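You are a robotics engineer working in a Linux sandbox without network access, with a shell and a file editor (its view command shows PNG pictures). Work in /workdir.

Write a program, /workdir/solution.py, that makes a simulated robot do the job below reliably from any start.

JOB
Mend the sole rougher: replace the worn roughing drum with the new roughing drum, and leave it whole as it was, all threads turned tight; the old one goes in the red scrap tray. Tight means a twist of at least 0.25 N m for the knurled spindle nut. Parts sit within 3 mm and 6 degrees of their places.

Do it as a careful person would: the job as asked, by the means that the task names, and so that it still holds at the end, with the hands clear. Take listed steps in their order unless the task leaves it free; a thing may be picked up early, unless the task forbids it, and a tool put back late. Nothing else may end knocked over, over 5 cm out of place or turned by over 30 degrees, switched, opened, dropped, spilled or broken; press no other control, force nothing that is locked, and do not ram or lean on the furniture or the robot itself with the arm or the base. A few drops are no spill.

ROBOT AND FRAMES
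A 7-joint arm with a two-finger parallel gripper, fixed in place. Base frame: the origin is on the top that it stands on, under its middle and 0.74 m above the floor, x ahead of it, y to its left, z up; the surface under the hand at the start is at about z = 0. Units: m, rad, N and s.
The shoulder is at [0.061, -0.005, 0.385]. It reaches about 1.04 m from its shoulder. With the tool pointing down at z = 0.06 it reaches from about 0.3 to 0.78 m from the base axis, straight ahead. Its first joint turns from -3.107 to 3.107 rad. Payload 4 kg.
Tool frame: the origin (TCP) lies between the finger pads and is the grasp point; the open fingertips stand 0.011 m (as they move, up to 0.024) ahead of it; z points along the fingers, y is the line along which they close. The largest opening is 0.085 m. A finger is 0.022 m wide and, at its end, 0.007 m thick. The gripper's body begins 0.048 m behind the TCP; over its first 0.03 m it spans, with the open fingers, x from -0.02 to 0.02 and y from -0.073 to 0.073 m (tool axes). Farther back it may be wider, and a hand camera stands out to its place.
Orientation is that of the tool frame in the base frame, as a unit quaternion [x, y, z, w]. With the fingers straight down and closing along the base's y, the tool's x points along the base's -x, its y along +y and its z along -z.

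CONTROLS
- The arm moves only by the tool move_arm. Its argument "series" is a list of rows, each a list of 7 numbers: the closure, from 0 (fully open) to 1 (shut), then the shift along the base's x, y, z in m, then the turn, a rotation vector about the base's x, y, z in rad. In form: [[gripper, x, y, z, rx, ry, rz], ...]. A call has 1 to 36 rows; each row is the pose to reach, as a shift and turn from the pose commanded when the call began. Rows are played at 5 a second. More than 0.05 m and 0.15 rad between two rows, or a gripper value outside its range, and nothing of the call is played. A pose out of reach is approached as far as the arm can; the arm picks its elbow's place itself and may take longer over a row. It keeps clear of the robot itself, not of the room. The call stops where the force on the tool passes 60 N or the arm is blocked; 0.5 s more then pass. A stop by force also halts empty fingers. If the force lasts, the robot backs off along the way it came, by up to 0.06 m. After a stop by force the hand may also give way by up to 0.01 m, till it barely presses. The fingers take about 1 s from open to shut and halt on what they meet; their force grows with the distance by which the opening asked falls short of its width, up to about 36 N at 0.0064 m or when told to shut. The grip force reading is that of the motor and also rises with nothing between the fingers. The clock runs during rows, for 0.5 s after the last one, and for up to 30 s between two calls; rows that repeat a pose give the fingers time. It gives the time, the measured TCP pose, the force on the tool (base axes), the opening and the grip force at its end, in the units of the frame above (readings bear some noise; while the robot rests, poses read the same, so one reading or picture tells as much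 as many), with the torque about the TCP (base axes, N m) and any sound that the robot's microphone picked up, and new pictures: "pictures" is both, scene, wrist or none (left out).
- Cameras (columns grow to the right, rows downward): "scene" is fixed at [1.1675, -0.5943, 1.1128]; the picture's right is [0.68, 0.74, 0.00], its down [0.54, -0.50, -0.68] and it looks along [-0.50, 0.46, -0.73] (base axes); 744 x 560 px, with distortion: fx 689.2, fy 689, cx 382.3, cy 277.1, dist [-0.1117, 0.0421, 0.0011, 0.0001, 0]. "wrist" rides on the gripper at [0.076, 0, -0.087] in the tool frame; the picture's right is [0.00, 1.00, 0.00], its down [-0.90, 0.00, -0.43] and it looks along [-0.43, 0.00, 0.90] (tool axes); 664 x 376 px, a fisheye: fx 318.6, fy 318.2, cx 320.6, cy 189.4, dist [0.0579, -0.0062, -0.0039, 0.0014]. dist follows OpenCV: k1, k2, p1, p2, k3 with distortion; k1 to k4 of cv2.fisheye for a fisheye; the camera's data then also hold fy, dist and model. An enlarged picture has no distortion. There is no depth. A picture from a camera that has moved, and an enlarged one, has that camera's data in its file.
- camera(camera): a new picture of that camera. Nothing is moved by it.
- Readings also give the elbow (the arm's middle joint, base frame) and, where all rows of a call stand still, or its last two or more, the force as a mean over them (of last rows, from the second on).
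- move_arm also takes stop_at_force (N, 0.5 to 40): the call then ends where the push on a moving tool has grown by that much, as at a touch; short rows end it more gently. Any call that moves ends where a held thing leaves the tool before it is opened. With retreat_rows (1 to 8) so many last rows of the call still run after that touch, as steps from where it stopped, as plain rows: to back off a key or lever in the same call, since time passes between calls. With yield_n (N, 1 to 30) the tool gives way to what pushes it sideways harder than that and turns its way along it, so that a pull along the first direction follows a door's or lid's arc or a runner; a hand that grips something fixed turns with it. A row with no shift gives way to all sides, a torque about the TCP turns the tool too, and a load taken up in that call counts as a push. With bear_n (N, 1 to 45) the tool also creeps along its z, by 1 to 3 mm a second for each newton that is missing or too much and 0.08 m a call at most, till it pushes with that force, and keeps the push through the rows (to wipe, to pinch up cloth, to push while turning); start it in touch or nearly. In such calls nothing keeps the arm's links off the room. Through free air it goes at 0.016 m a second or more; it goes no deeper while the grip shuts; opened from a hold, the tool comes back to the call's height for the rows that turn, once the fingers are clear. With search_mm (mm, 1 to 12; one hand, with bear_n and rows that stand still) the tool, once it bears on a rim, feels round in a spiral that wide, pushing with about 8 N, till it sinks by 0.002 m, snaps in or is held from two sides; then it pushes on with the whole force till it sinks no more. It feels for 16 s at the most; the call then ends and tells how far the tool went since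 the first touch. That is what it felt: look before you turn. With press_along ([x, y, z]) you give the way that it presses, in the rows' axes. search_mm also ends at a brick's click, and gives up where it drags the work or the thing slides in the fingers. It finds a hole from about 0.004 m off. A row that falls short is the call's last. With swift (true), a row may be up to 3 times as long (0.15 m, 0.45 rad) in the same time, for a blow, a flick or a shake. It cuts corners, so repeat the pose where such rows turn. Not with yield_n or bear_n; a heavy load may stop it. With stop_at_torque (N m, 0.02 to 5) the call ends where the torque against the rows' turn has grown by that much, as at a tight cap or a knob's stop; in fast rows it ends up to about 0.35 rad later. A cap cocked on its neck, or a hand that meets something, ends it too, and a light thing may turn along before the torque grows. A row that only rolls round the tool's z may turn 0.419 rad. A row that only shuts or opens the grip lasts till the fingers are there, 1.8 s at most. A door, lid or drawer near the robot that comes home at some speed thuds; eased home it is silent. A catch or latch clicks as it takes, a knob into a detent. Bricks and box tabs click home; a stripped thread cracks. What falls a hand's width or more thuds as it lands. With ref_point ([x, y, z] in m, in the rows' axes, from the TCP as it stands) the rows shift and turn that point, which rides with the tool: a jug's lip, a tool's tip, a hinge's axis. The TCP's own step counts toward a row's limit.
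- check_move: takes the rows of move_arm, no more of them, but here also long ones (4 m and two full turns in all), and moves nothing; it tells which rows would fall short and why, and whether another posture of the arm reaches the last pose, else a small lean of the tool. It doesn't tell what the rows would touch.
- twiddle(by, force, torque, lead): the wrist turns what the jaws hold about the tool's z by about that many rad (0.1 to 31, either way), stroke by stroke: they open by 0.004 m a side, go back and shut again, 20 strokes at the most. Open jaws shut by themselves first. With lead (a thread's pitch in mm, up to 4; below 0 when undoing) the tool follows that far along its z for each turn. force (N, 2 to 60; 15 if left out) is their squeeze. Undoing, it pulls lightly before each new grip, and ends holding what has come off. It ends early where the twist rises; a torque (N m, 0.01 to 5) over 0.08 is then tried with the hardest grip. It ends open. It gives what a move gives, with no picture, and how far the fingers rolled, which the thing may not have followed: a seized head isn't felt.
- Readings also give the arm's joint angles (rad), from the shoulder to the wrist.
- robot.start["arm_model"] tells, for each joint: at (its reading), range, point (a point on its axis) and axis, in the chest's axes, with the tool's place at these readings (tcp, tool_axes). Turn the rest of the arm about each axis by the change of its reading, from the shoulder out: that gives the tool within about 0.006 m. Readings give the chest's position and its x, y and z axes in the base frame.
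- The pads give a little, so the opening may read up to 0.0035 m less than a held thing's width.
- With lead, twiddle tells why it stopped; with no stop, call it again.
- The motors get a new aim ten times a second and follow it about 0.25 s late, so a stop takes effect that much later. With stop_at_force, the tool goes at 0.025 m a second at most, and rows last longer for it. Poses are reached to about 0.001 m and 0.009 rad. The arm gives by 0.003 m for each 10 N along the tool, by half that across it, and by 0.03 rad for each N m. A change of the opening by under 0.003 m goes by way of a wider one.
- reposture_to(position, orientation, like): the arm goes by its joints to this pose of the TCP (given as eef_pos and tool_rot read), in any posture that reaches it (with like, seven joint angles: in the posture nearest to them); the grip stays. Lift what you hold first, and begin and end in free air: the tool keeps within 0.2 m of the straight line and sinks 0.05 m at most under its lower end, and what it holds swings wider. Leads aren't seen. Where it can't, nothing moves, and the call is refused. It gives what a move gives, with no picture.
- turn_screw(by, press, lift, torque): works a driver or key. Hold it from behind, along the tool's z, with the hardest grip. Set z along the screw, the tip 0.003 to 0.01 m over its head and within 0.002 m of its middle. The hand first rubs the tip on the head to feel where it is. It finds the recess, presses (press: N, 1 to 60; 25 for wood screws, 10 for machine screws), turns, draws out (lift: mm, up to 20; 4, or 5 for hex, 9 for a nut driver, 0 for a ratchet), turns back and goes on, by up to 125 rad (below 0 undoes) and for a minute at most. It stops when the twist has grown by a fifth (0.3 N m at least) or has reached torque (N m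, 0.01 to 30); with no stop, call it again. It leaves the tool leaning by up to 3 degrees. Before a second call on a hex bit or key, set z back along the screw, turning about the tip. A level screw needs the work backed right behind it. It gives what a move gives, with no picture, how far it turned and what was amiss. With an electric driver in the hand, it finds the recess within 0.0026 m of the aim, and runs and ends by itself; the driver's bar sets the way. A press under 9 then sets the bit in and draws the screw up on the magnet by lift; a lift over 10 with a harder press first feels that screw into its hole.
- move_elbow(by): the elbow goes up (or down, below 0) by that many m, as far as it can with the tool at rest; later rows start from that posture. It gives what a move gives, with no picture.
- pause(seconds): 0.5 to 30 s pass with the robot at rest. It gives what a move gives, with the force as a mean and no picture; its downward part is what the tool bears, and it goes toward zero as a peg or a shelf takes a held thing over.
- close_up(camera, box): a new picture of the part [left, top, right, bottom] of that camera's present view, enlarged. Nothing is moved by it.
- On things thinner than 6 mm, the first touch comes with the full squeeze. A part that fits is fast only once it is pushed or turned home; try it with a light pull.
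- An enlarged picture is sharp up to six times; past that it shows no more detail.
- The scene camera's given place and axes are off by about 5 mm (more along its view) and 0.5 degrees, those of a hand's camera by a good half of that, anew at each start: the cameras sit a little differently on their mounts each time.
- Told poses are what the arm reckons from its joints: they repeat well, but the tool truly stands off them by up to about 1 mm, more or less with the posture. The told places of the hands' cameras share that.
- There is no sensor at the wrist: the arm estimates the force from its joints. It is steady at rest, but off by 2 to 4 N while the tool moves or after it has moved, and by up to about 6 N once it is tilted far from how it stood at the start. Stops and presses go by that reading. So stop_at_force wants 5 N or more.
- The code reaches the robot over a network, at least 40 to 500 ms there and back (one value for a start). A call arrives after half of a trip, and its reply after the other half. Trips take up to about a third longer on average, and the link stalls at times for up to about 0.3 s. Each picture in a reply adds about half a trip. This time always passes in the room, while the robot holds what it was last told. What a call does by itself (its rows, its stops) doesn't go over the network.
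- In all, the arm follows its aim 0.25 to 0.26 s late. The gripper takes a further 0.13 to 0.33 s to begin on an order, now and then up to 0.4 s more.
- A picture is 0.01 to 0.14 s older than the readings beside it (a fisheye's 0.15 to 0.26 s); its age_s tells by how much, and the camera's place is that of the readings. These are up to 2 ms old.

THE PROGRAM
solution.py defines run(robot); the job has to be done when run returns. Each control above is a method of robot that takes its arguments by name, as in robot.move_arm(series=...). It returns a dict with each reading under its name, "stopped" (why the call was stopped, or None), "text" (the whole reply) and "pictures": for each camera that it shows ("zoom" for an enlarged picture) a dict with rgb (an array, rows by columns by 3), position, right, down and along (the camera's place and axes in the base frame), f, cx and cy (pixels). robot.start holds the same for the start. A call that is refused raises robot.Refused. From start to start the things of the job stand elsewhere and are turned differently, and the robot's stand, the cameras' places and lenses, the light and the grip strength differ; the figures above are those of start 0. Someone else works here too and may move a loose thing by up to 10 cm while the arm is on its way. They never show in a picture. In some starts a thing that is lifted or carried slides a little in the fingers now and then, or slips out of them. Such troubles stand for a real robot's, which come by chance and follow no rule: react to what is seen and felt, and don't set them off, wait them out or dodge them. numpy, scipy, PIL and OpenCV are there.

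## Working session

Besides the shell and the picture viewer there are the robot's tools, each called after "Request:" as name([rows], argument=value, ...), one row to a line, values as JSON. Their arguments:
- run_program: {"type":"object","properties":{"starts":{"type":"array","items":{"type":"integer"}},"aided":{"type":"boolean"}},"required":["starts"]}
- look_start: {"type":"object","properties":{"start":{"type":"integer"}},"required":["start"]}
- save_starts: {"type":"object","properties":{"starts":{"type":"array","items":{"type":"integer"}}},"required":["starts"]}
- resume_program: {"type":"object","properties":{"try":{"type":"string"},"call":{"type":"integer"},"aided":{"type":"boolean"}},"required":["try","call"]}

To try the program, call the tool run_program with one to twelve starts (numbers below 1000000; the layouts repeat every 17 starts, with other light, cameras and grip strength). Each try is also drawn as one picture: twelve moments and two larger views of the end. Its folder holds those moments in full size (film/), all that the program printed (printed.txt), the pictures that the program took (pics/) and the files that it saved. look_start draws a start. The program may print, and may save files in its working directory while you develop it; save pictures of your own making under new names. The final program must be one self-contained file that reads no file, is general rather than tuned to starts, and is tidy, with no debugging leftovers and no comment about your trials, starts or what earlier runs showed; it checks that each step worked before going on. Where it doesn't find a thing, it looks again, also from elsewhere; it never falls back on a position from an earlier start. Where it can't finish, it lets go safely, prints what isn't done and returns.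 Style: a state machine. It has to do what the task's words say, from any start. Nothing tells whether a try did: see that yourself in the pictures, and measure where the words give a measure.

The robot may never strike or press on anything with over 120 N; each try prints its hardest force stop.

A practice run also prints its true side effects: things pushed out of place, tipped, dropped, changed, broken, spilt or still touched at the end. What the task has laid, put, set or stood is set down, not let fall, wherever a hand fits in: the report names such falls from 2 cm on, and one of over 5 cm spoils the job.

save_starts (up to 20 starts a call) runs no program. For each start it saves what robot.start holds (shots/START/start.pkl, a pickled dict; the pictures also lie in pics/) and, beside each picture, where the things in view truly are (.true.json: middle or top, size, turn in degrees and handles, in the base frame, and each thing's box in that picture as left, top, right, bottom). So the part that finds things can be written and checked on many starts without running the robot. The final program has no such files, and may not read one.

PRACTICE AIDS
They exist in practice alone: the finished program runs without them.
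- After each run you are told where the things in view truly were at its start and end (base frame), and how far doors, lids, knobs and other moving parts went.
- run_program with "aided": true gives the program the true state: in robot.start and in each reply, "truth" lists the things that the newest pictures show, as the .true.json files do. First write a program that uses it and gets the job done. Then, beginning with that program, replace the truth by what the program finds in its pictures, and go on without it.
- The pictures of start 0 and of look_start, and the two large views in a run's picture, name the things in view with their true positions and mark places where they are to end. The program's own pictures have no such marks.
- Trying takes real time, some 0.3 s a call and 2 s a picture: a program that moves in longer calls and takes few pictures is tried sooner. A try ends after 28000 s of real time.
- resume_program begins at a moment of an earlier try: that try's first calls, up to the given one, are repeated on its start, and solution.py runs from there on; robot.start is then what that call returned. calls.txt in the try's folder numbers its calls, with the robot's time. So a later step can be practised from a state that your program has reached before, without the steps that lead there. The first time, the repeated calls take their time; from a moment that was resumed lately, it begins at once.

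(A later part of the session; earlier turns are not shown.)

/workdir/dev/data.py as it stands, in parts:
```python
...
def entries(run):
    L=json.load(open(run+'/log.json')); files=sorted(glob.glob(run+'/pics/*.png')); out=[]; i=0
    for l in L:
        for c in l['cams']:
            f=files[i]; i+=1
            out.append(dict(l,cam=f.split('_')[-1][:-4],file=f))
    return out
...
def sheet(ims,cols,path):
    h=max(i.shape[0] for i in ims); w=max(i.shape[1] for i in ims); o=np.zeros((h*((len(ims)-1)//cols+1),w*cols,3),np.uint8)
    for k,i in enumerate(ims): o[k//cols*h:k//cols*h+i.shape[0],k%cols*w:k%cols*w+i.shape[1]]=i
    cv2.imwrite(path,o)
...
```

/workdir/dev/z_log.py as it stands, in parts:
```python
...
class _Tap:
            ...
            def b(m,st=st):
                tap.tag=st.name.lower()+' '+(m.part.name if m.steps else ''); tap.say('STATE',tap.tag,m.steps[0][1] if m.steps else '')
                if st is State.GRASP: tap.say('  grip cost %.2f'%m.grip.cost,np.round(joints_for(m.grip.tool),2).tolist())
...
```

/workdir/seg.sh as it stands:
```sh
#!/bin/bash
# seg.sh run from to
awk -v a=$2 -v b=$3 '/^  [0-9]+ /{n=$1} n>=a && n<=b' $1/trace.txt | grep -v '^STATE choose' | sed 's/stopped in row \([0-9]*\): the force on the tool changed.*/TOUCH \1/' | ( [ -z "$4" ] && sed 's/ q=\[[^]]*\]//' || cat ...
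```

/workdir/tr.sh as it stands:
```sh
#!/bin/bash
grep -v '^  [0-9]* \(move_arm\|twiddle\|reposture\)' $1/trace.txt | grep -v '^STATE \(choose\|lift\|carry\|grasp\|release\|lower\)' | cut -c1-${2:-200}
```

```bash
cd /workdir && ./seg.sh runs/024_start5 115 141 q; cat runs/024_start5/printed.txt | tail -3
```

```text
  115 move_arm[7] t=475.3 p=[0.0042, -0.5296, 0.104] F=[-0.6, -0.2, -0.5] w=0.0468 g=0.1 q=[-1.51, 0.9, 0.29, 1.54, -0.33, 0.75, 0.36] 
  116 move_arm[3] t=477.8 p=[0.0045, -0.5297, 0.1045] F=[-0.4, 0.2, -0.1] w=0.0284 g=23.1 q=[-1.51, 0.9, 0.28, 1.54, -0.33, 0.75, 0.37] 
STATE lift spacer laid aside
  117 move_arm[7] t=480.0 p=[0.0048, -0.53, 0.1983] F=[1.5, 0.3, 0.4] w=0.0284 g=23.7 q=[-1.48, 0.75, 0.33, 1.49, -0.27, 0.96, 0.33] 
STATE carry spacer laid aside
  118 move_arm[1] t=481.1 p=[-0.0186, -0.5102, 0.189] F=[1.6, 0.6, 0.6] w=0.0284 g=23.9 q=[-1.52, 0.73, 0.34, 1.57, -0.3, 0.89, 0.34] 
  119 move_arm[3] t=482.9 p=[-0.0189, -0.5101, 0.1894] F=[1.4, 0.7, 0.9] w=0.0347 g=0.0 q=[-1.52, 0.73, 0.34, 1.57, -0.29, 0.9, 0.34] 
SETBACK State.CARRY Dropped('let fall')
STATE hunt spacer laid aside
  120 move_arm[3] t=484.6 p=[-0.0189, -0.5101, 0.1894] F=[1.5, 0.9, 1.0] w=0.0468 g=0.0 q=[-1.52, 0.73, 0.34, 1.57, -0.29, 0.9, 0.34] 
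  121 move_arm[4] t=486.2 p=[-0.0189, -0.5102, 0.2593] F=[0.1, 0.9, -0.1] w=0.0468 g=0.0 q=[-1.5, 0.63, 0.37, 1.49, -0.25, 1.06, 0.31] 
  122 move_arm[11] t=489.3 p=[-0.0193, -0.5104, 0.3798] F=[1.0, 0.5, 0.1] w=0.0848 g=0.1 q=[-1.32, 0.58, 0.74, 1.27, -0.38, 1.44, -0.91] 
  123 move_arm[2 wrist] t=490.5 p=[-0.0192, -0.5104, 0.3796] F=[0.9, 0.9, -0.2] w=0.0848 g=0.0 q=[-1.32, 0.58, 0.74, 1.26, -0.38, 1.44, -0.91] 
  124 move_arm[20] t=495.4 p=[-0.0193, -0.5103, 0.3803] F=[0.1, 1.3, 0.8] w=0.0848 g=0.0 q=[-1.6, 0.52, 0.22, 1.25, -0.1, 1.38, 1.17] 
  125 move_arm[1] t=496.4 p=[-0.0186, -0.5095, 0.3793] F=[0.9, 0.9, 0.5] w=0.0848 g=0.1 q=[-1.62, 0.52, 0.19, 1.26, -0.09, 1.38, 1.28] 
  126 move_arm[2 both] t=497.6 p=[-0.0185, -0.5095, 0.3792] F=[0.7, 0.8, 0.6] w=0.0848 g=0.1 q=[-1.61, 0.52, 0.19, 1.26, -0.09, 1.38, 1.28] 
  FALLEN hunt spacer 0.00 none
  127 move_arm[20] t=502.9 p=[-0.0904, -0.4202, 0.3805] F=[0.3, 0.0, 0.7] w=0.0848 g=0.1 q=[-1.39, 0.41, 0.78, 1.53, -0.29, 1.32, -0.7] 
  128 move_arm[2] t=504.1 p=[-0.0953, -0.4101, 0.3805] F=[0.1, -0.3, -0.5] w=0.0848 g=0.1 q=[-1.36, 0.4, 0.84, 1.56, -0.3, 1.31, -0.9] 
  129 move_arm[2 wrist] t=505.3 p=[-0.0953, -0.4102, 0.3804] F=[-0.5, -0.1, -0.4] w=0.0848 g=0.1 q=[-1.36, 0.4, 0.84, 1.56, -0.3, 1.31, -0.9] 
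  130 move_arm[20] t=510.3 p=[-0.0957, -0.4103, 0.3804] F=[0.4, 0.6, -0.7] w=0.0848 g=0.1 q=[-1.68, 0.34, 0.36, 1.55, -0.12, 1.28, 1.21] 
  131 move_arm[1] t=511.3 p=[-0.096, -0.4097, 0.3796] F=[-0.9, 1.0, -0.2] w=0.0848 g=0.1 q=[-1.72, 0.34, 0.3, 1.55, -0.1, 1.27, 1.3] 
  132 move_arm[2 both] t=512.5 p=[-0.0957, -0.4101, 0.3798] F=[-0.6, 1.0, -0.2] w=0.0848 g=0.1 q=[-1.72, 0.34, 0.3, 1.55, -0.1, 1.27, 1.3] 
  FALLEN hunt spacer 0.56 at=[-362.3 -331.8   12.3] lean=55.9
  UNWIND
  133 move_arm[1] t=515.9 p=[-0.0957, -0.4101, 0.3798] F=[-0.6, 1.1, -0.2] w=0.0848 g=0.1 q=[-1.72, 0.34, 0.3, 1.55, -0.1, 1.27, 1.3] 
  134 reposture_to[0] t=520.6 p=[-0.0891, -0.393, 0.3797] F=[0.8, -0.1, 0.8] w=0.0848 g=0.0 q=[-1.88, 0.29, 0.08, 1.6, -0.02, 1.25, 0.03] 
SETBACK State.HUNT Hindered('there is no clear way')
STATE hunt spacer laid aside
  135 move_arm[3] t=522.2 p=[-0.0891, -0.3929, 0.3798] F=[1.1, 0.0, 0.4] w=0.0848 g=0.1 q=[-1.88, 0.29, 0.08, 1.6, -0.02, 1.25, 0.03] 
  UNWIND
  136 move_arm[1] t=523.3 p=[-0.0891, -0.3929, 0.3798] F=[0.9, 0.1, 0.4] w=0.0848 g=0.0 q=[-1.88, 0.29, 0.08, 1.6, -0.02, 1.25, 0.03] 
  137 reposture_to[0] t=524.3 p=[-0.0891, -0.3929, 0.3798] F=[1.1, 0.1, 0.5] w=0.0848 g=0.1 q=[-1.88, 0.29, 0.08, 1.6, -0.02, 1.25, 0.03] 
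SETBACK State.HUNT Hindered('there is no clear way')
STATE hunt spacer laid aside
  138 move_arm[3] t=525.8 p=[-0.0891, -0.3929, 0.3798] F=[0.9, 0.2, 0.7] w=0.0848 g=0.0 q=[-1.88, 0.29, 0.08, 1.6, -0.02, 1.25, 0.03] 
  UNWIND
  139 move_arm[1] t=527.0 p=[-0.0891, -0.3929, 0.3798] F=[0.8, 0.2, 0.8] w=0.0848 g=0.1 q=[-1.88, 0.29, 0.08, 1.6, -0.02, 1.25, 0.03] 
  140 reposture_to[0] t=528.0 p=[-0.0891, -0.3929, 0.3798] F=[1.1, 0.3, 0.7] w=0.0848 g=0.2 q=[-1.88, 0.29, 0.08, 1.6, -0.02, 1.25, 0.03] 
SETBACK State.HUNT Hindered('there is no clear way')
STATE hunt spacer laid aside
  141 move_arm[3] t=529.5 p=[-0.0891, -0.3929, 0.3798] F=[1.0, 0.1, 0.5] w=0.0848 g=0.0 q=[-1.88, 0.29, 0.08, 1.6, -0.02, 1.25, 0.03] 
  UNWIND
Not done: the spindle nut is not fitted to the machine.
Not done: the guard is not fitted to the machine.
cpu 63
```

```bash
cd /workdir && ./tr.sh runs/024_start4 170 | awk '/brass brush fitted/{f=1} f' | head -90
```

```text
STATE approach brass brush fitted to the machine
  SIGHT approach brass brush 0.79 err=[-0.3  0.  -1. ] lean=0.0/0
  SIGHT approach brass brush 0.66 err=[-0.3 -0.1 -0.3] lean=0.0/0
  grip cost 0.45 [-0.79, 0.89, 0.0, 1.98, 0.0, 0.27, 1.28]
SETBACK State.CARRY Dropped('let fall')
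STATE hunt brass brush fitted to the machine
  FALLEN hunt brass brush 0.66 err=[-0.8 -0.7 -0. ] lean=150.3/149
  FALLEN hunt brass brush 0.69 err=[-0.9 -1.   0.2] lean=150.4/149
STATE approach brass brush fitted to the machine
  SIGHT approach brass brush 0.70 err=[ 0.2 -1.3  1.7] lean=149.5/149
  SIGHT approach brass brush 0.57 err=[ 0.1 -0.8  1.3] lean=149.6/149
  grip cost 8.48 [-0.27, 1.16, 0.0, 1.31, 0.41, 1.2, -2.08]
  HELD carry brass brush 0.71 shift=[-0.4  0.6  3.5] err=[ 0.9  0.3 -1.7] lean=81.0/79
STATE hunt brass brush fitted to the machine
  FALLEN hunt brass brush 0.77 err=[-0.6 -0.8  0.3] lean=175.3/180
  FALLEN hunt brass brush 0.81 err=[-0.5 -0.6  0.6] lean=178.2/180
STATE approach brass brush fitted to the machine
  SIGHT approach brass brush 0.77 err=[-0.1 -0.   0.2] lean=178.7/180
  SIGHT approach brass brush 0.80 err=[-0.3 -0.2 -0.4] lean=179.3/180
  grip cost 11.12 [-1.06, 1.02, 0.0, 2.14, 1.32, -0.54, 0.03]
  HELD carry brass brush 0.67 shift=[ 1.8 -0.1 -0.5] err=[ 0.1 -0.6  0. ] lean=103.1/104
STATE hunt brass brush fitted to the machine
  UNWIND
  FALLEN hunt brass brush 0.76 err=[-0.7 -0.3  0.8] lean=176.7/180
  FALLEN hunt brass brush 0.81 err=[-0.9  0.1  0. ] lean=177.4/180
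STATE approach brass brush fitted to the machine
  SIGHT approach brass brush 0.75 err=[ 0.5  0.3 -2.3] lean=179.2/180
  SIGHT approach brass brush 0.82 err=[ 0.   0.4 -1. ] lean=178.8/180
  grip cost 11.30 [-1.1, 1.12, 0.0, 2.29, 0.89, -0.8, 0.31]
SETBACK State.GRASP Setback('the fingers have met something')
STATE hunt brass brush fitted to the machine
  FALLEN hunt brass brush 0.77 err=[-1.2  0.1  0.5] lean=175.5/180
  FALLEN hunt brass brush 0.81 err=[-0.7  0.   0.7] lean=178.1/180
STATE approach brass brush fitted to the machine
  SIGHT approach brass brush 0.81 err=[-0.3  0.1 -0.8] lean=179.4/180
  SIGHT approach brass brush 0.79 err=[-0.2 -0.1 -0.5] lean=179.7/180
  grip cost 13.47 [-1.01, 1.05, 0.0, 2.28, 0.8, -0.66, 0.26]
SETBACK State.GRASP Setback('the fingers have met something')
STATE hunt brass brush fitted to the machine
  FALLEN hunt brass brush 0.78 err=[-0.9  0.   0.9] lean=176.2/180
  FALLEN hunt brass brush 0.81 err=[-0.8  0.2  0. ] lean=177.9/180
STATE approach brass brush fitted to the machine
  SIGHT approach brass brush 0.84 err=[ 0.1  0.7 -1.2] lean=178.5/180
  SIGHT approach brass brush 0.81 err=[-0.1  0.1 -0.1] lean=179.4/180
  grip cost 13.54 [-1.06, 1.03, 0.0, 2.14, 1.33, -0.55, 0.02]
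  HELD carry brass brush 0.54 shift=[-1.7 -0.2 -2.2] err=[-0.  -0.5  0. ] lean=102.9/103
STATE hunt brass brush fitted to the machine
  FALLEN hunt brass brush 0.76 err=[-0.2 -0.7  1. ] lean=177.3/180
  FALLEN hunt brass brush 0.81 err=[-0.6 -0.3 -0.6] lean=177.3/180
STATE approach brass brush fitted to the machine
  SIGHT approach brass brush 0.74 err=[ 0.   0.2 -0.2] lean=178.6/180
  SIGHT approach brass brush 0.81 err=[ 0.2 -0.3 -0.6] lean=178.9/180
  grip cost 15.03 [-1.13, 1.12, 0.0, 2.3, 0.91, -0.8, 0.35]
  HELD carry brass brush 0.69 shift=[ 0.8 -0.2  0.5] err=[-0.8 -0.6 -0.7] lean=97.1/96
STATE hunt brass brush fitted to the machine
  FALLEN hunt brass brush 0.77 err=[-0.8  0.   1.1] lean=177.6/180
  FALLEN hunt brass brush 0.78 err=[-1.   0.4  0.5] lean=178.6/180
STATE approach brass brush fitted to the machine
  SIGHT approach brass brush 0.86 err=[-0.8 -1.  -1.4] lean=176.8/180
  SIGHT approach brass brush 0.83 err=[-0.5 -0.5  0.4] lean=177.2/180
  grip cost 12.94 [-0.28, 1.07, 0.0, 2.32, -0.81, -0.74, -0.3]
  HELD carry brass brush 0.68 shift=[ 0.3 -0.1  1. ] err=[ 0.6 -0.2 -0.3] lean=103.4/101
STATE hunt brass brush fitted to the machine
  FALLEN hunt brass brush 0.74 err=[-1.  -0.7  0.2] lean=175.7/180
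  FALLEN hunt brass brush 0.81 err=[-0.9 -0.6  0. ] lean=177.8/180
STATE approach brass brush fitted to the machine
  SIGHT approach brass brush 0.83 err=[-0.5 -0.4 -1. ] lean=179.1/180
  SIGHT approach brass brush 0.78 err=[-0.9 -0.6 -0.4] lean=178.5/180
  grip cost 16.09 [-0.99, 1.03, 0.0, 2.27, 0.81, -0.63, 0.2]
SETBACK State.GRASP Setback('the fingers have met something')
STATE hunt brass brush fitted to the machine
  UNWIND
  FALLEN hunt brass brush 0.75 err=[-1.7 -0.4  0.6] lean=175.5/180
  FALLEN hunt brass brush 0.81 err=[-0.8 -0.5  0.3] lean=177.7/180
STATE approach brass brush fitted to the machine
  SIGHT approach brass brush 0.86 err=[ 0.2  0.2 -1.5] lean=177.6/180
  SIGHT approach brass brush 0.80 err=[-0.4 -0.5 -0.3] lean=178.8/180
  grip cost 16.25 [-1.05, 1.03, 0.0, 2.14, 1.33, -0.55, 0.01]
  HELD carry brass brush 0.62 shift=[ 1.3 -0.3 -0.4] err=[-0.2 -0.6 -0.2] lean=102.9/103
STATE hunt brass brush fitted to the machine
  FALLEN hunt brass brush 0.76 err=[-1.1 -0.2  0.6] lean=176.0/180
  FALLEN hunt brass brush 0.80 err=[-1.4  0.7 -1.8] lean=176.0/180
STATE approach brass brush fitted to the machine
  SIGHT approach brass brush 0.80 err=[-0.4  0.3 -0.7] lean=178.4/180
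  SIGHT approach brass brush 0.82 err=[-0.7  0.3 -0.3] lean=178.3/180
  grip cost 36.84 [-1.06, 1.01, 0.0, 2.16, 1.27, -0.54, 0.01]
SETBACK State.GRASP Setback('the fingers have met something')
STATE hunt brass brush fitted to the machine
  FALLEN hunt brass brush 0.77 err=[-1.5  0.2  0.8] lean=176.2/180
  FALLEN hunt brass brush 0.81 err=[-1.3  0.2 -0.3] lean=177.5/180
```

```bash
cd /workdir && ./tr.sh runs/024_start1 170 | awk '/spacer laid/{f=1} f' | head -24; ./tr.sh runs/024_start7 170 | tail -n +5
```

```text
STATE approach spacer laid aside
  grip cost 1.07 [-0.02, 0.64, 0.0, 2.31, 0.0, 0.19, 0.01]
SETBACK State.CARRY Dropped('let fall')
STATE hunt spacer laid aside
  FALLEN hunt spacer 0.00 none
  FALLEN hunt spacer 0.00 none
  FALLEN hunt spacer 0.00 none
  UNWIND
  FALLEN hunt spacer 0.00 at=[329.7 355.3  14.9] lean=90.0
  FALLEN hunt spacer 0.00 at=[458.3 317.5  14.9] lean=90.0
  FALLEN hunt spacer 0.54 at=[1022.   -24.1   23.3] lean=63.5
  FALLEN hunt spacer 0.43 at=[1050.7    4.7    7.5] lean=97.4
STATE approach spacer laid aside
SETBACK State.APPROACH Setback('it cannot be reached')
STATE hunt spacer laid aside
  FALLEN hunt spacer 0.43 at=[1041.6    3.    13.8] lean=83.4
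  FALLEN hunt spacer 0.57 at=[1031.7   13.9   13. ] lean=68.7
STATE approach spacer laid aside
SETBACK State.APPROACH Setback('it cannot be reached')
STATE hunt spacer laid aside
  FALLEN hunt spacer 0.42 at=[1039.8    3.    14.8] lean=83.2
  FALLEN hunt spacer 0.56 at=[1031.3   13.8   12.9] lean=68.7
STATE approach spacer laid aside
SETBACK State.APPROACH Setback('it cannot be reached')
  grip cost 0.04 [-0.12, 0.47, 0.0, 2.09, 0.0, 0.58, 0.12]
SETBACK State.CARRY Dropped('let fall')
STATE hunt guard laid aside
  FALLEN hunt guard 0.37 err=[-38.  -15.2  11.3] lean=121.2/113 yaw=93.8
  FALLEN hunt guard 0.32 err=[ 12.3 -23.3  23.3] lean=87.9/113 yaw=82.7
  FALLEN hunt guard 0.52 err=[-18.3 -29.5  13.6] lean=84.7/113 yaw=-62.8
  FALLEN hunt guard 0.28 err=[-10.5 -21.8  -6.7] lean=90.7/113 yaw=-95.3
  FALLEN hunt guard 0.34 err=[ 4.3 33.6 16.1] lean=122.9/113 yaw=-113.5
  FALLEN hunt guard 0.30 err=[ 3.4 36.3 22.9] lean=119.8/113 yaw=-110.6
  FALLEN hunt guard 0.47 err=[-54.4 -47.1  34.5] lean=86.4/113 yaw=-66.0
  FALLEN hunt guard 0.36 err=[-1.9  0.  -6.9] lean=114.9/113 yaw=-1.5
  FALLEN hunt guard 0.31 err=[-58.1 -46.9  32.8] lean=88.0/113 yaw=-141.8
  FALLEN hunt guard 0.30 err=[ 0.3  2.  -2.2] lean=118.6/113 yaw=-3.6
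  FALLEN hunt guard 0.37 err=[-42.7 -19.2  17.7] lean=124.6/113 yaw=37.2
  FALLEN hunt guard 0.28 err=[-0.7  1.2  1.2] lean=122.0/113 yaw=-3.1
  FALLEN hunt guard 0.32 err=[ 0.3  4.  10.8] lean=90.3/113 yaw=-179.9
  FALLEN hunt guard 0.30 err=[ 0.7  5.5 10.2] lean=96.5/113 yaw=-177.6
  UNWIND
  FALLEN hunt guard 0.51 err=[-443.3 -329.2  -28.5] lean=90.3/113 yaw=87.0
  FALLEN hunt guard 0.11 err=[-387.1 -385.6   20.5] lean=124.8/113 yaw=110.8
STATE give_up guard laid aside
STATE finish guard laid aside
END False
```

View /workdir/runs/024_start7/film.png

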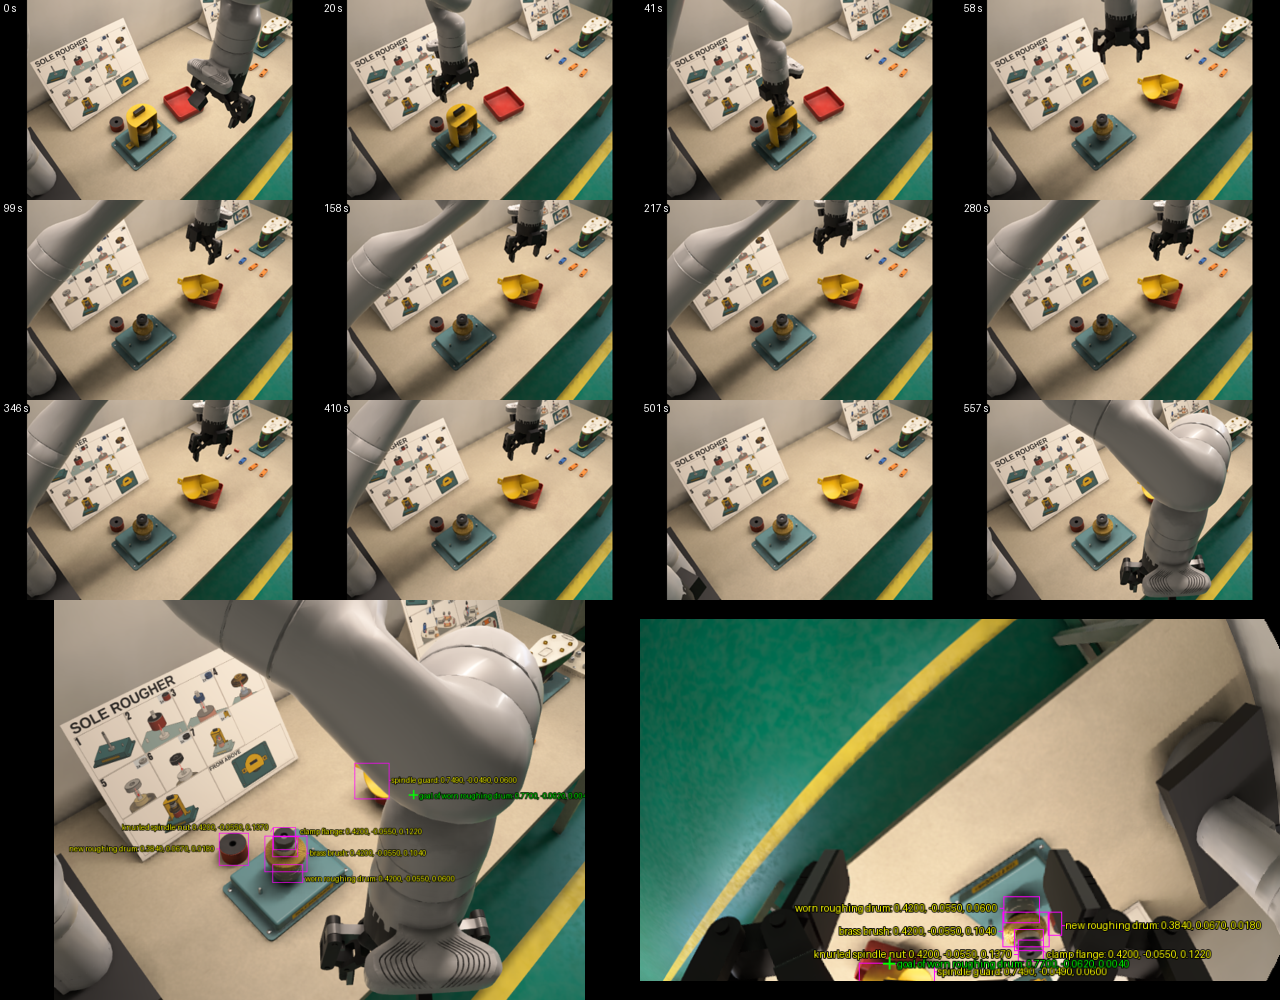

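```bash
cd /workdir && ./seg.sh runs/024_start4 250 258 q; echo ...; ./seg.sh runs/024_start4 274 280 q; echo ...; ./seg.sh runs/024_start4 440 445 q; echo; ./seg.sh runs/024_start0 344 356 q; ./seg.sh runs/024_start0 160 174 q
```

```text
  250 move_arm[20] t=798.2 p=[0.3239, -0.253, 0.2243] F=[-0.3, -2.2, 1.5] w=0.084 g=0.0 q=[-1.74, 0.49, -0.65, 2.34, -0.96, 0.33, 2.02] 
  251 move_arm[4] t=799.9 p=[0.3157, -0.2591, 0.1222] F=[1.0, -2.3, 2.6] w=0.084 g=0.0 q=[-1.94, 1.09, -0.99, 2.41, -0.88, -0.32, 2.27] 
  252 move_arm[1] t=800.9 p=[0.3151, -0.2598, 0.1222] F=[0.9, -2.1, 3.3] w=0.084 g=0.0 q=[-1.94, 1.09, -0.98, 2.41, -0.88, -0.32, 2.27] 
  253 move_arm[2 wrist] t=802.0 p=[0.3152, -0.2597, 0.1222] F=[1.0, -2.5, 3.0] w=0.084 g=0.2 q=[-1.94, 1.09, -0.98, 2.41, -0.88, -0.32, 2.27] 
  SIGHT approach brass brush 0.75 err=[ 0.5  0.3 -2.3] lean=179.2/180
  254 move_arm[3] t=803.7 p=[0.3591, -0.2589, 0.0522] F=[-0.5, -3.5, 1.2] w=0.084 g=0.1 q=[-1.86, 1.42, -0.98, 2.33, -0.67, -0.52, 2.22] 
  255 move_arm[2 wrist] t=804.8 p=[0.3592, -0.2587, 0.052] F=[-0.2, -3.0, 1.4] w=0.084 g=0.1 q=[-1.86, 1.42, -0.98, 2.33, -0.67, -0.52, 2.22] 
  SIGHT approach brass brush 0.82 err=[ 0.   0.4 -1. ] lean=178.8/180
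STATE grasp brass brush fitted to the machine
  grip cost 11.30 [-1.1, 1.12, 0.0, 2.29, 0.89, -0.8, 0.31]
  256 move_arm[1] t=806.0 p=[0.3652, -0.2583, 0.0455] F=[-0.9, -2.8, 2.5] w=0.084 g=0.0 q=[-1.86, 1.46, -0.98, 2.32, -0.64, -0.54, 2.22] 
  257 move_arm[6] t=808.4 p=[0.3804, -0.2575, 0.0226] F=[-1.9, -2.3, 3.3] w=0.0844 g=1.6 q=[-1.82, 1.52, -0.96, 2.26, -0.61, -0.55, 2.22] ["TOUCH 6
SETBACK State.GRASP Setback('the fingers have met something')
STATE hunt brass brush fitted to the machine
  258 move_arm[3] t=809.7 p=[0.3803, -0.2575, 0.0229] F=[-4.3, -1.9, 2.8] w=0.0844 g=1.2 q=[-1.82, 1.52, -0.96, 2.27, -0.61, -0.56, 2.22] 
...
  274 move_arm[1] t=856.1 p=[0.3251, -0.2576, 0.1291] F=[0.5, -1.5, 2.6] w=0.084 g=0.1 q=[-1.7, 0.86, -0.75, 2.39, -0.42, -0.18, 1.62] 
  275 move_arm[2 wrist] t=857.2 p=[0.325, -0.2575, 0.1291] F=[0.3, -1.7, 2.4] w=0.084 g=0.1 q=[-1.7, 0.86, -0.75, 2.4, -0.42, -0.18, 1.63] 
  SIGHT approach brass brush 0.81 err=[-0.3  0.1 -0.8] lean=179.4/180
  276 move_arm[3] t=858.9 p=[0.3629, -0.2577, 0.0561] F=[-1.2, -2.6, 3.6] w=0.084 g=0.1 q=[-1.62, 1.16, -0.75, 2.33, -0.39, -0.4, 1.69] 
  277 move_arm[2 wrist] t=860.0 p=[0.3628, -0.2575, 0.0561] F=[-0.8, -2.8, 3.7] w=0.084 g=0.2 q=[-1.62, 1.16, -0.75, 2.33, -0.39, -0.4, 1.69] 
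  SIGHT approach brass brush 0.79 err=[-0.2 -0.1 -0.5] lean=179.7/180
STATE grasp brass brush fitted to the machine
  grip cost 13.47 [-1.01, 1.05, 0.0, 2.28, 0.8, -0.66, 0.26]
  278 move_arm[1] t=861.2 p=[0.3672, -0.2581, 0.0479] F=[-1.2, -3.1, 0.9] w=0.084 g=0.1 q=[-1.61, 1.19, -0.74, 2.31, -0.38, -0.42, 1.69] 
  279 move_arm[7] t=863.6 p=[0.3798, -0.2584, 0.0253] F=[-2.5, -2.8, -0.6] w=0.084 g=0.8 q=[-1.56, 1.25, -0.72, 2.27, -0.36, -0.44, 1.68] ["TOUCH 7
SETBACK State.GRASP Setback('the fingers have met something')
STATE hunt brass brush fitted to the machine
  280 move_arm[3] t=864.9 p=[0.3797, -0.2583, 0.0254] F=[-4.2, -2.5, -1.8] w=0.084 g=1.0 q=[-1.56, 1.25, -0.72, 2.27, -0.36, -0.45, 1.68] 
...
  440 move_arm[2 wrist] t=1257.6 p=[0.3615, -0.2668, 0.0608] F=[-0.1, -1.5, 1.5] w=0.0528 g=0.0 q=[-1.57, 1.06, -0.63, 2.18, -0.15, -0.04, 1.61] 
  SIGHT approach brass brush 0.82 err=[-0.7  0.3 -0.3] lean=178.3/180
STATE grasp brass brush fitted to the machine
  grip cost 36.84 [-1.06, 1.01, 0.0, 2.16, 1.27, -0.54, 0.01]
  441 move_arm[1] t=1258.9 p=[0.3658, -0.2653, 0.0514] F=[-0.7, -2.5, 1.7] w=0.0528 g=0.1 q=[-1.56, 1.09, -0.62, 2.17, -0.15, -0.07, 1.61] 
  442 move_arm[6] t=1260.4 p=[0.37, -0.2645, 0.0464] F=[-1.3, -3.9, 5.6] w=0.0521 g=0.8 q=[-1.54, 1.1, -0.62, 2.17, -0.15, -0.08, 1.61] ["TOUCH 4
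  443 move_arm[5] t=1261.7 p=[0.3714, -0.2646, 0.0452] F=[-1.8, -3.7, 6.2] w=0.0536 g=1.9 q=[-1.54, 1.1, -0.62, 2.16, -0.14, -0.08, 1.6] ["TOUCH 3
  444 move_arm[5] t=1262.9 p=[0.3709, -0.2648, 0.0449] F=[-1.5, -3.7, 2.6] w=0.0528 g=1.1 q=[-1.53, 1.1, -0.61, 2.16, -0.14, -0.08, 1.6] ["TOUCH 2
SETBACK State.GRASP Setback('the fingers have met something')
STATE hunt brass brush fitted to the machine
  445 move_arm[3] t=1264.6 p=[0.3708, -0.2638, 0.0447] F=[-1.4, -2.4, 2.2] w=0.065 g=0.1 q=[-1.53, 1.1, -0.61, 2.17, -0.14, -0.08, 1.6] 

  344 move_arm[6] t=1056.6 p=[0.7579, 0.01, 0.1407] F=[0.0, 0.5, -4.0] w=0.0693 g=0.0 q=[-0.28, 1.4, -0.3, 0.39, -0.29, 1.51, 2.08] 
  345 move_arm[1] t=1057.3 p=[0.7584, 0.0114, 0.1416] F=[-0.5, 0.0, -4.1] w=0.0693 g=0.1 q=[-0.27, 1.4, -0.3, 0.38, -0.29, 1.51, 2.08] 
  346 move_arm[2 wrist] t=1058.3 p=[0.7583, 0.0114, 0.1413] F=[-0.6, 0.2, -4.4] w=0.0693 g=0.1 q=[-0.28, 1.4, -0.3, 0.39, -0.29, 1.51, 2.08] 
  SIGHT approach worn drum 0.64 err=[ 1.7  1.4 -4.2] lean=91.0/90
  347 move_arm[1] t=1059.5 p=[0.7576, 0.0109, 0.1405] F=[-0.2, 0.4, -4.5] w=0.0693 g=0.1 q=[-0.28, 1.4, -0.3, 0.39, -0.29, 1.51, 2.08] 
  348 move_arm[1] t=1060.4 p=[0.7581, 0.0148, 0.1398] F=[0.2, 0.5, -3.0] w=0.0693 g=0.0 q=[-0.27, 1.37, -0.29, 0.46, -0.28, 1.45, 2.06] 
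  349 move_arm[1] t=1061.1 p=[0.7583, 0.0152, 0.1401] F=[-1.1, 1.3, -3.6] w=0.0693 g=0.0 q=[-0.27, 1.37, -0.29, 0.46, -0.28, 1.45, 2.06] 
  350 move_arm[2 wrist] t=1062.1 p=[0.7582, 0.0152, 0.1399] F=[-0.8, 1.0, -4.3] w=0.0693 g=0.1 q=[-0.27, 1.37, -0.29, 0.46, -0.28, 1.45, 2.06] 
  SIGHT approach worn drum 0.63 err=[ 1.7  1.4 -5. ] lean=88.8/90
  351 move_arm[3] t=1064.2 p=[0.7581, 0.0583, 0.0708] F=[-2.4, 0.5, -4.3] w=0.0693 g=0.0 q=[-0.22, 1.43, -0.29, 0.53, -0.28, 1.29, 2.08] 
  352 move_arm[2 wrist] t=1065.9 p=[0.7582, 0.0583, 0.072] F=[-2.9, 0.7, -3.8] w=0.0693 g=0.1 q=[-0.22, 1.43, -0.29, 0.53, -0.28, 1.29, 2.08] 
  SIGHT approach worn drum 0.68 err=[ 2.5  1.2 -5.1] lean=89.7/90
STATE grasp worn drum put in the scrap tray
  grip cost 2.36 [-0.13, 1.49, 0.0, 0.49, -0.59, 1.31, 2.15]
  353 move_arm[1] t=1066.8 p=[0.7594, 0.0629, 0.0629] F=[-0.8, -0.2, -2.5] w=0.0693 g=0.1 q=[-0.21, 1.47, -0.3, 0.49, -0.28, 1.31, 2.08] 
  354 move_arm[7] t=1068.8 p=[0.759, 0.08, 0.0374] F=[-1.3, 0.6, -2.4] w=0.0693 g=0.2 q=[-0.19, 1.5, -0.3, 0.48, -0.28, 1.28, 2.08] 
  355 move_arm[3] t=1074.7 p=[0.7589, 0.0794, 0.0381] F=[-0.9, 0.8, -1.5] w=0.0548 g=29.5 q=[-0.19, 1.51, -0.3, 0.48, -0.28, 1.28, 2.07] 
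SETBACK State.GRASP Setback('the fingers have not closed on it')
STATE hunt worn drum put in the scrap tray
  356 move_arm[3] t=1076.3 p=[0.7587, 0.0794, 0.0383] F=[-1.2, 0.3, -3.9] w=0.0675 g=0.1 q=[-0.19, 1.5, -0.3, 0.5, -0.28, 1.27, 2.08] 
  160 move_arm[20] t=579.1 p=[0.471, 0.125, 0.38] F=[-1.3, 0.9, -1.9] w=0.084 g=0.2 q=[0.27, 0.31, -0.04, 1.57, 0.02, 1.26, 1.08] 
  161 move_arm[1] t=580.1 p=[0.4707, 0.1254, 0.3801] F=[-0.4, 0.4, -2.3] w=0.084 g=0.1 q=[0.25, 0.31, -0.06, 1.57, 0.02, 1.26, 1.18] 
  162 move_arm[2 both] t=581.0 p=[0.4707, 0.1253, 0.38] F=[-0.1, -0.5, -1.8] w=0.084 g=0.0 q=[0.25, 0.31, -0.06, 1.57, 0.02, 1.26, 1.18] 
  FALLEN hunt brass brush 0.69 err=[1.8 0.5 1.8] lean=176.4/180
  163 move_arm[8] t=607.4 p=[0.4085, 0.1443, 0.1416] F=[-0.9, 1.1, -2.0] w=0.084 g=0.1 q=[0.33, 0.6, -0.08, 2.08, 0.09, 0.47, 1.22] 
  164 move_arm[2 wrist] t=608.3 p=[0.4089, 0.1448, 0.1415] F=[-1.9, 0.7, -2.6] w=0.084 g=0.1 q=[0.33, 0.6, -0.08, 2.08, 0.09, 0.47, 1.22] 
  165 move_arm[11] t=611.2 p=[0.409, 0.1448, 0.1415] F=[-1.2, 0.1, -2.5] w=0.084 g=0.2 q=[0.57, 0.61, 0.25, 2.09, -0.32, 0.49, 0.31] 
  166 move_arm[2 wrist] t=612.1 p=[0.4088, 0.1446, 0.1414] F=[-0.6, -0.2, -2.9] w=0.084 g=0.0 q=[0.57, 0.61, 0.25, 2.09, -0.32, 0.49, 0.31] 
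  167 move_arm[11] t=615.0 p=[0.4089, 0.1444, 0.1413] F=[-0.2, -1.0, -1.7] w=0.084 g=0.1 q=[0.82, 0.66, 0.62, 2.1, -0.7, 0.59, -0.61] 
  168 move_arm[2 wrist] t=615.9 p=[0.4091, 0.1443, 0.1412] F=[-0.7, -0.1, -2.9] w=0.084 g=0.1 q=[0.82, 0.66, 0.62, 2.1, -0.69, 0.6, -0.61] 
  FALLEN hunt brass brush 0.69 err=[1.2 0.8 0.7] lean=179.3/180
STATE approach brass brush laid aside
  169 move_arm[20] t=623.2 p=[0.3243, 0.0712, 0.295] F=[-2.6, 0.0, -5.3] w=0.084 g=0.0 q=[-0.38, 0.23, 0.21, 2.39, -0.88, 1.06, 1.87] 
  170 move_arm[15] t=631.7 p=[0.3552, 0.0555, 0.2526] F=[-1.3, 2.6, -5.7] w=0.084 g=0.0 q=[-1.6, 1.25, -1.47, 2.53, 1.13, 0.32, 0.38] ['out of reach, approached as far as the arm can: row 11 (row 11: joint 4 at its end (1 is at the shoulder); short by 0.013 m and 0.0 rad)']
  UNWIND
  171 move_arm[7] t=633.7 p=[0.3549, 0.0559, 0.3809] F=[-1.7, 2.4, -3.6] w=0.084 g=0.0 q=[-1.68, 1.18, -2.03, 2.36, 0.66, 0.68, 0.4] 
  172 reposture_to[0] t=639.6 p=[0.4728, 0.0774, 0.3795] F=[-0.7, -0.2, -0.7] w=0.084 g=0.0 q=[0.17, 0.29, -0.02, 1.6, 0.0, 1.24, -0.0] 
  173 move_arm[20] t=646.4 p=[0.3547, 0.0559, 0.2529] F=[-1.4, 2.3, -3.0] w=0.084 g=0.1 q=[-1.6, 1.29, -1.51, 2.54, 1.21, 0.37, 0.29] ['out of reach, approached as far as the arm can: row 17 (row 17: joint 4 at its end (1 is at the shoulder); short by 0.013 m and 0.0 rad)']
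SETBACK State.APPROACH Hindered('a pose is out of reach')
STATE hunt brass brush laid aside
  174 move_arm[3] t=647.5 p=[0.3549, 0.0557, 0.2527] F=[-0.9, 2.4, -3.3] w=0.084 g=0.1 q=[-1.6, 1.29, -1.51, 2.54, 1.21, 0.37, 0.29] 
```

```bash
cd /workdir && ls runs/024_start0/pics | tr '\n' ' ' | cut -c1-3000; ls runs/024_start0/*.pkl | tr '\n' ' '
```

```text
000_scene.json 000_scene.png 000_wrist.json 000_wrist.png 003_wrist.json 003_wrist.png 005_wrist.json 005_wrist.png 008_wrist.json 008_wrist.png 010_wrist.json 010_wrist.png 013_wrist.json 013_wrist.png 016_scene.json 016_scene.png 016_wrist.json 016_wrist.png 025_wrist.json 025_wrist.png 031_wrist.json 031_wrist.png 051_wrist.json 051_wrist.png 053_scene.json 053_scene.png 053_wrist.json 053_wrist.png 056_wrist.json 056_wrist.png 058_wrist.json 058_wrist.png 060_wrist.json 060_wrist.png 068_wrist.json 068_wrist.png 073_wrist.json 073_wrist.png 085_wrist.json 085_wrist.png 089_scene.json 089_scene.png 089_wrist.json 089_wrist.png 091_wrist.json 091_wrist.png 093_wrist.json 093_wrist.png 095_wrist.json 095_wrist.png 100_wrist.json 100_wrist.png 102_wrist.json 102_wrist.png 109_wrist.json 109_wrist.png 118_wrist.json 118_wrist.png 120_scene.json 120_scene.png 120_wrist.json 120_wrist.png 122_wrist.json 122_wrist.png 124_wrist.json 124_wrist.png 126_wrist.json 126_wrist.png 131_wrist.json 131_wrist.png 133_wrist.json 133_wrist.png 140_wrist.json 140_wrist.png 149_wrist.json 149_wrist.png 152_scene.json 152_scene.png 152_wrist.json 152_wrist.png 154_wrist.json 154_wrist.png 157_wrist.json 157_wrist.png 159_wrist.json 159_wrist.png 163_wrist.json 163_wrist.png 165_wrist.json 165_wrist.png 173_wrist.json 173_wrist.png 181_wrist.json 181_wrist.png 184_scene.json 184_scene.png 184_wrist.json 184_wrist.png 186_wrist.json 186_wrist.png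 188_wrist.json 188_wrist.png 191_wrist.json 191_wrist.png 203_wrist.json 203_wrist.png 206_scene.json 206_scene.png 206_wrist.json 206_wrist.png 208_wrist.json 208_wrist.png 210_wrist.json 210_wrist.png 212_wrist.json 212_wrist.png 216_wrist.json 216_wrist.png 218_wrist.json 218_wrist.png 226_wrist.json 226_wrist.png 234_wrist.json 234_wrist.png 237_scene.json 237_scene.png 237_wrist.json 237_wrist.png 239_wrist.json 239_wrist.png 241_wrist.json 241_wrist.png 243_wrist.json 243_wrist.png 247_wrist.json 247_wrist.png 249_wrist.json 249_wrist.png 257_wrist.json 257_wrist.png 265_wrist.json 265_wrist.png 268_scene.json 268_scene.png 268_wrist.json 268_wrist.png 270_wrist.json 270_wrist.png 272_wrist.json 272_wrist.png 274_wrist.json 274_wrist.png 277_wrist.json 277_wrist.png 279_wrist.json 279_wrist.png 288_wrist.json 288_wrist.png 291_scene.json 291_scene.png 291_wrist.json 291_wrist.png 293_wrist.json 293_wrist.png 295_wrist.json 295_wrist.png 297_wrist.json 297_wrist.png 300_wrist.json 300_wrist.png 302_wrist.json 302_wrist.png 308_wrist.json 308_wrist.png 313_wrist.json 313_wrist.png 325_wrist.json 325_wrist.png 328_scene.json 328_scene.png 328_wrist.json 328_wrist.png 330_wrist.json 330_wrist.png 332_wrist.json 332_wrist.png 334_wrist.json 334_wrist.png 337_wrist.json 337_wrist.png 339_wrist.json 339_wrist.png 345_wrist.json 345_wrist.png 350_wrist.json 350_wrist.png 363_wrist.json 363_wrist.png 365_scene.json 365_scene.png 365_wrist.json 365_wrist.png 367_wrist.json 367_wrist.png 369_wrist.json 369_wrist.png 371_wrist.jso
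runs/024_start0/held_019.pkl runs/024_start0/held_054.pkl runs/024_start0/held_092.pkl runs/024_start0/held_121.pkl runs/024_start0/held_151.pkl runs/024_start0/held_201.pkl runs/024_start0/held_231.pkl runs/024_start0/held_281.pkl runs/024_start0/held_317.pkl runs/024_start0/held_405.pkl runs/024_start0/held_446.pkl runs/024_start0/held_462.pkl runs/024_start0/held_479.pkl runs/024_start0/held_519.pkl runs/024_start0/held_540.pkl runs/024_start0/sight_024.pkl runs/024_start0/sight_059.pkl runs/024_start0/sight_083.pkl runs/024_start0/sight_085.pkl runs/024_start0/sight_112.pkl runs/024_start0/sight_114.pkl runs/024_start0/sight_142.pkl runs/024_start0/sight_144.pkl runs/024_start0/sight_192.pkl runs/024_start0/sight_194.pkl runs/024_start0/sight_222.pkl runs/024_start0/sight_224.pkl runs/024_start0/sight_251.pkl runs/024_start0/sight_253.pkl runs/024_start0/sight_273.pkl runs/024_start0/sight_275.pkl runs/024_start0/sight_286.pkl runs/024_start0/sight_309.pkl runs/024_start0/sight_311.pkl runs/024_start0/sight_322.pkl runs/024_start0/sight_346.pkl runs/024_start0/sight_350.pkl runs/024_start0/sight_352.pkl runs/024_start0/sight_371.pkl runs/024_start0/sight_373.pkl runs/024_start0/sight_396.pkl runs/024_start0/sight_398.pkl runs/024_start0/sight_411.pkl runs/024_start0/sight_414.pkl runs/024_start0/sight_416.pkl runs/024_start0/sight_438.pkl runs/024_start0/sight_440.pkl runs/024_start0/sight_451.pkl runs/024_start0/sight_454.pkl runs/024_start0/sight_456.pkl runs/024_start0/sight_468.pkl runs/024_start0/sight_471.pkl runs/024_start0/sight_473.pkl runs/024_start0/sight_484.pkl runs/024_start0/sight_487.pkl runs/024_start0/sight_489.pkl runs/024_start0/sight_511.pkl runs/024_start0/sight_513.pkl runs/024_start0/sight_528.pkl runs/024_start0/sight_532.pkl runs/024_start0/sight_534.pkl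 runs/024_start0/sight_546.pkl 
```

```bash
cd /workdir && python3 - <<'E'
exec(open('dev/data.py').read())
es=entries('runs/024_start7'); h=[e for e in es if e['tag'].startswith('hunt')]
print([(e['call'],e['cam']) for e in h][:14])
sheet([cv2.imread(e['file']) for e in h if e['cam']=='wrist'][:6],2,'pics/a.png')
es=entries('runs/024_start5'); h=[e for e in es if e['tag'].startswith('hunt spacer')]
print([(e['call'],e['cam'],[(t['name'],t['centre']) for t in e['truth'] if 'spacer' in t['name']]) for e in h][:14])
sheet([cv2.imread(e['file']) for e in h][:6],2,'pics/b.png')
E
```

```text
[(22, 'wrist'), (25, 'scene'), (25, 'wrist'), (27, 'wrist'), (29, 'wrist'), (31, 'wrist'), (33, 'wrist'), (35, 'scene'), (35, 'wrist'), (37, 'wrist'), (39, 'wrist'), (41, 'wrist'), (43, 'wrist'), (45, 'scene')]
[(123, 'wrist', []), (126, 'scene', []), (126, 'wrist', []), (129, 'wrist', []), (132, 'scene', []), (132, 'wrist', [])]
```

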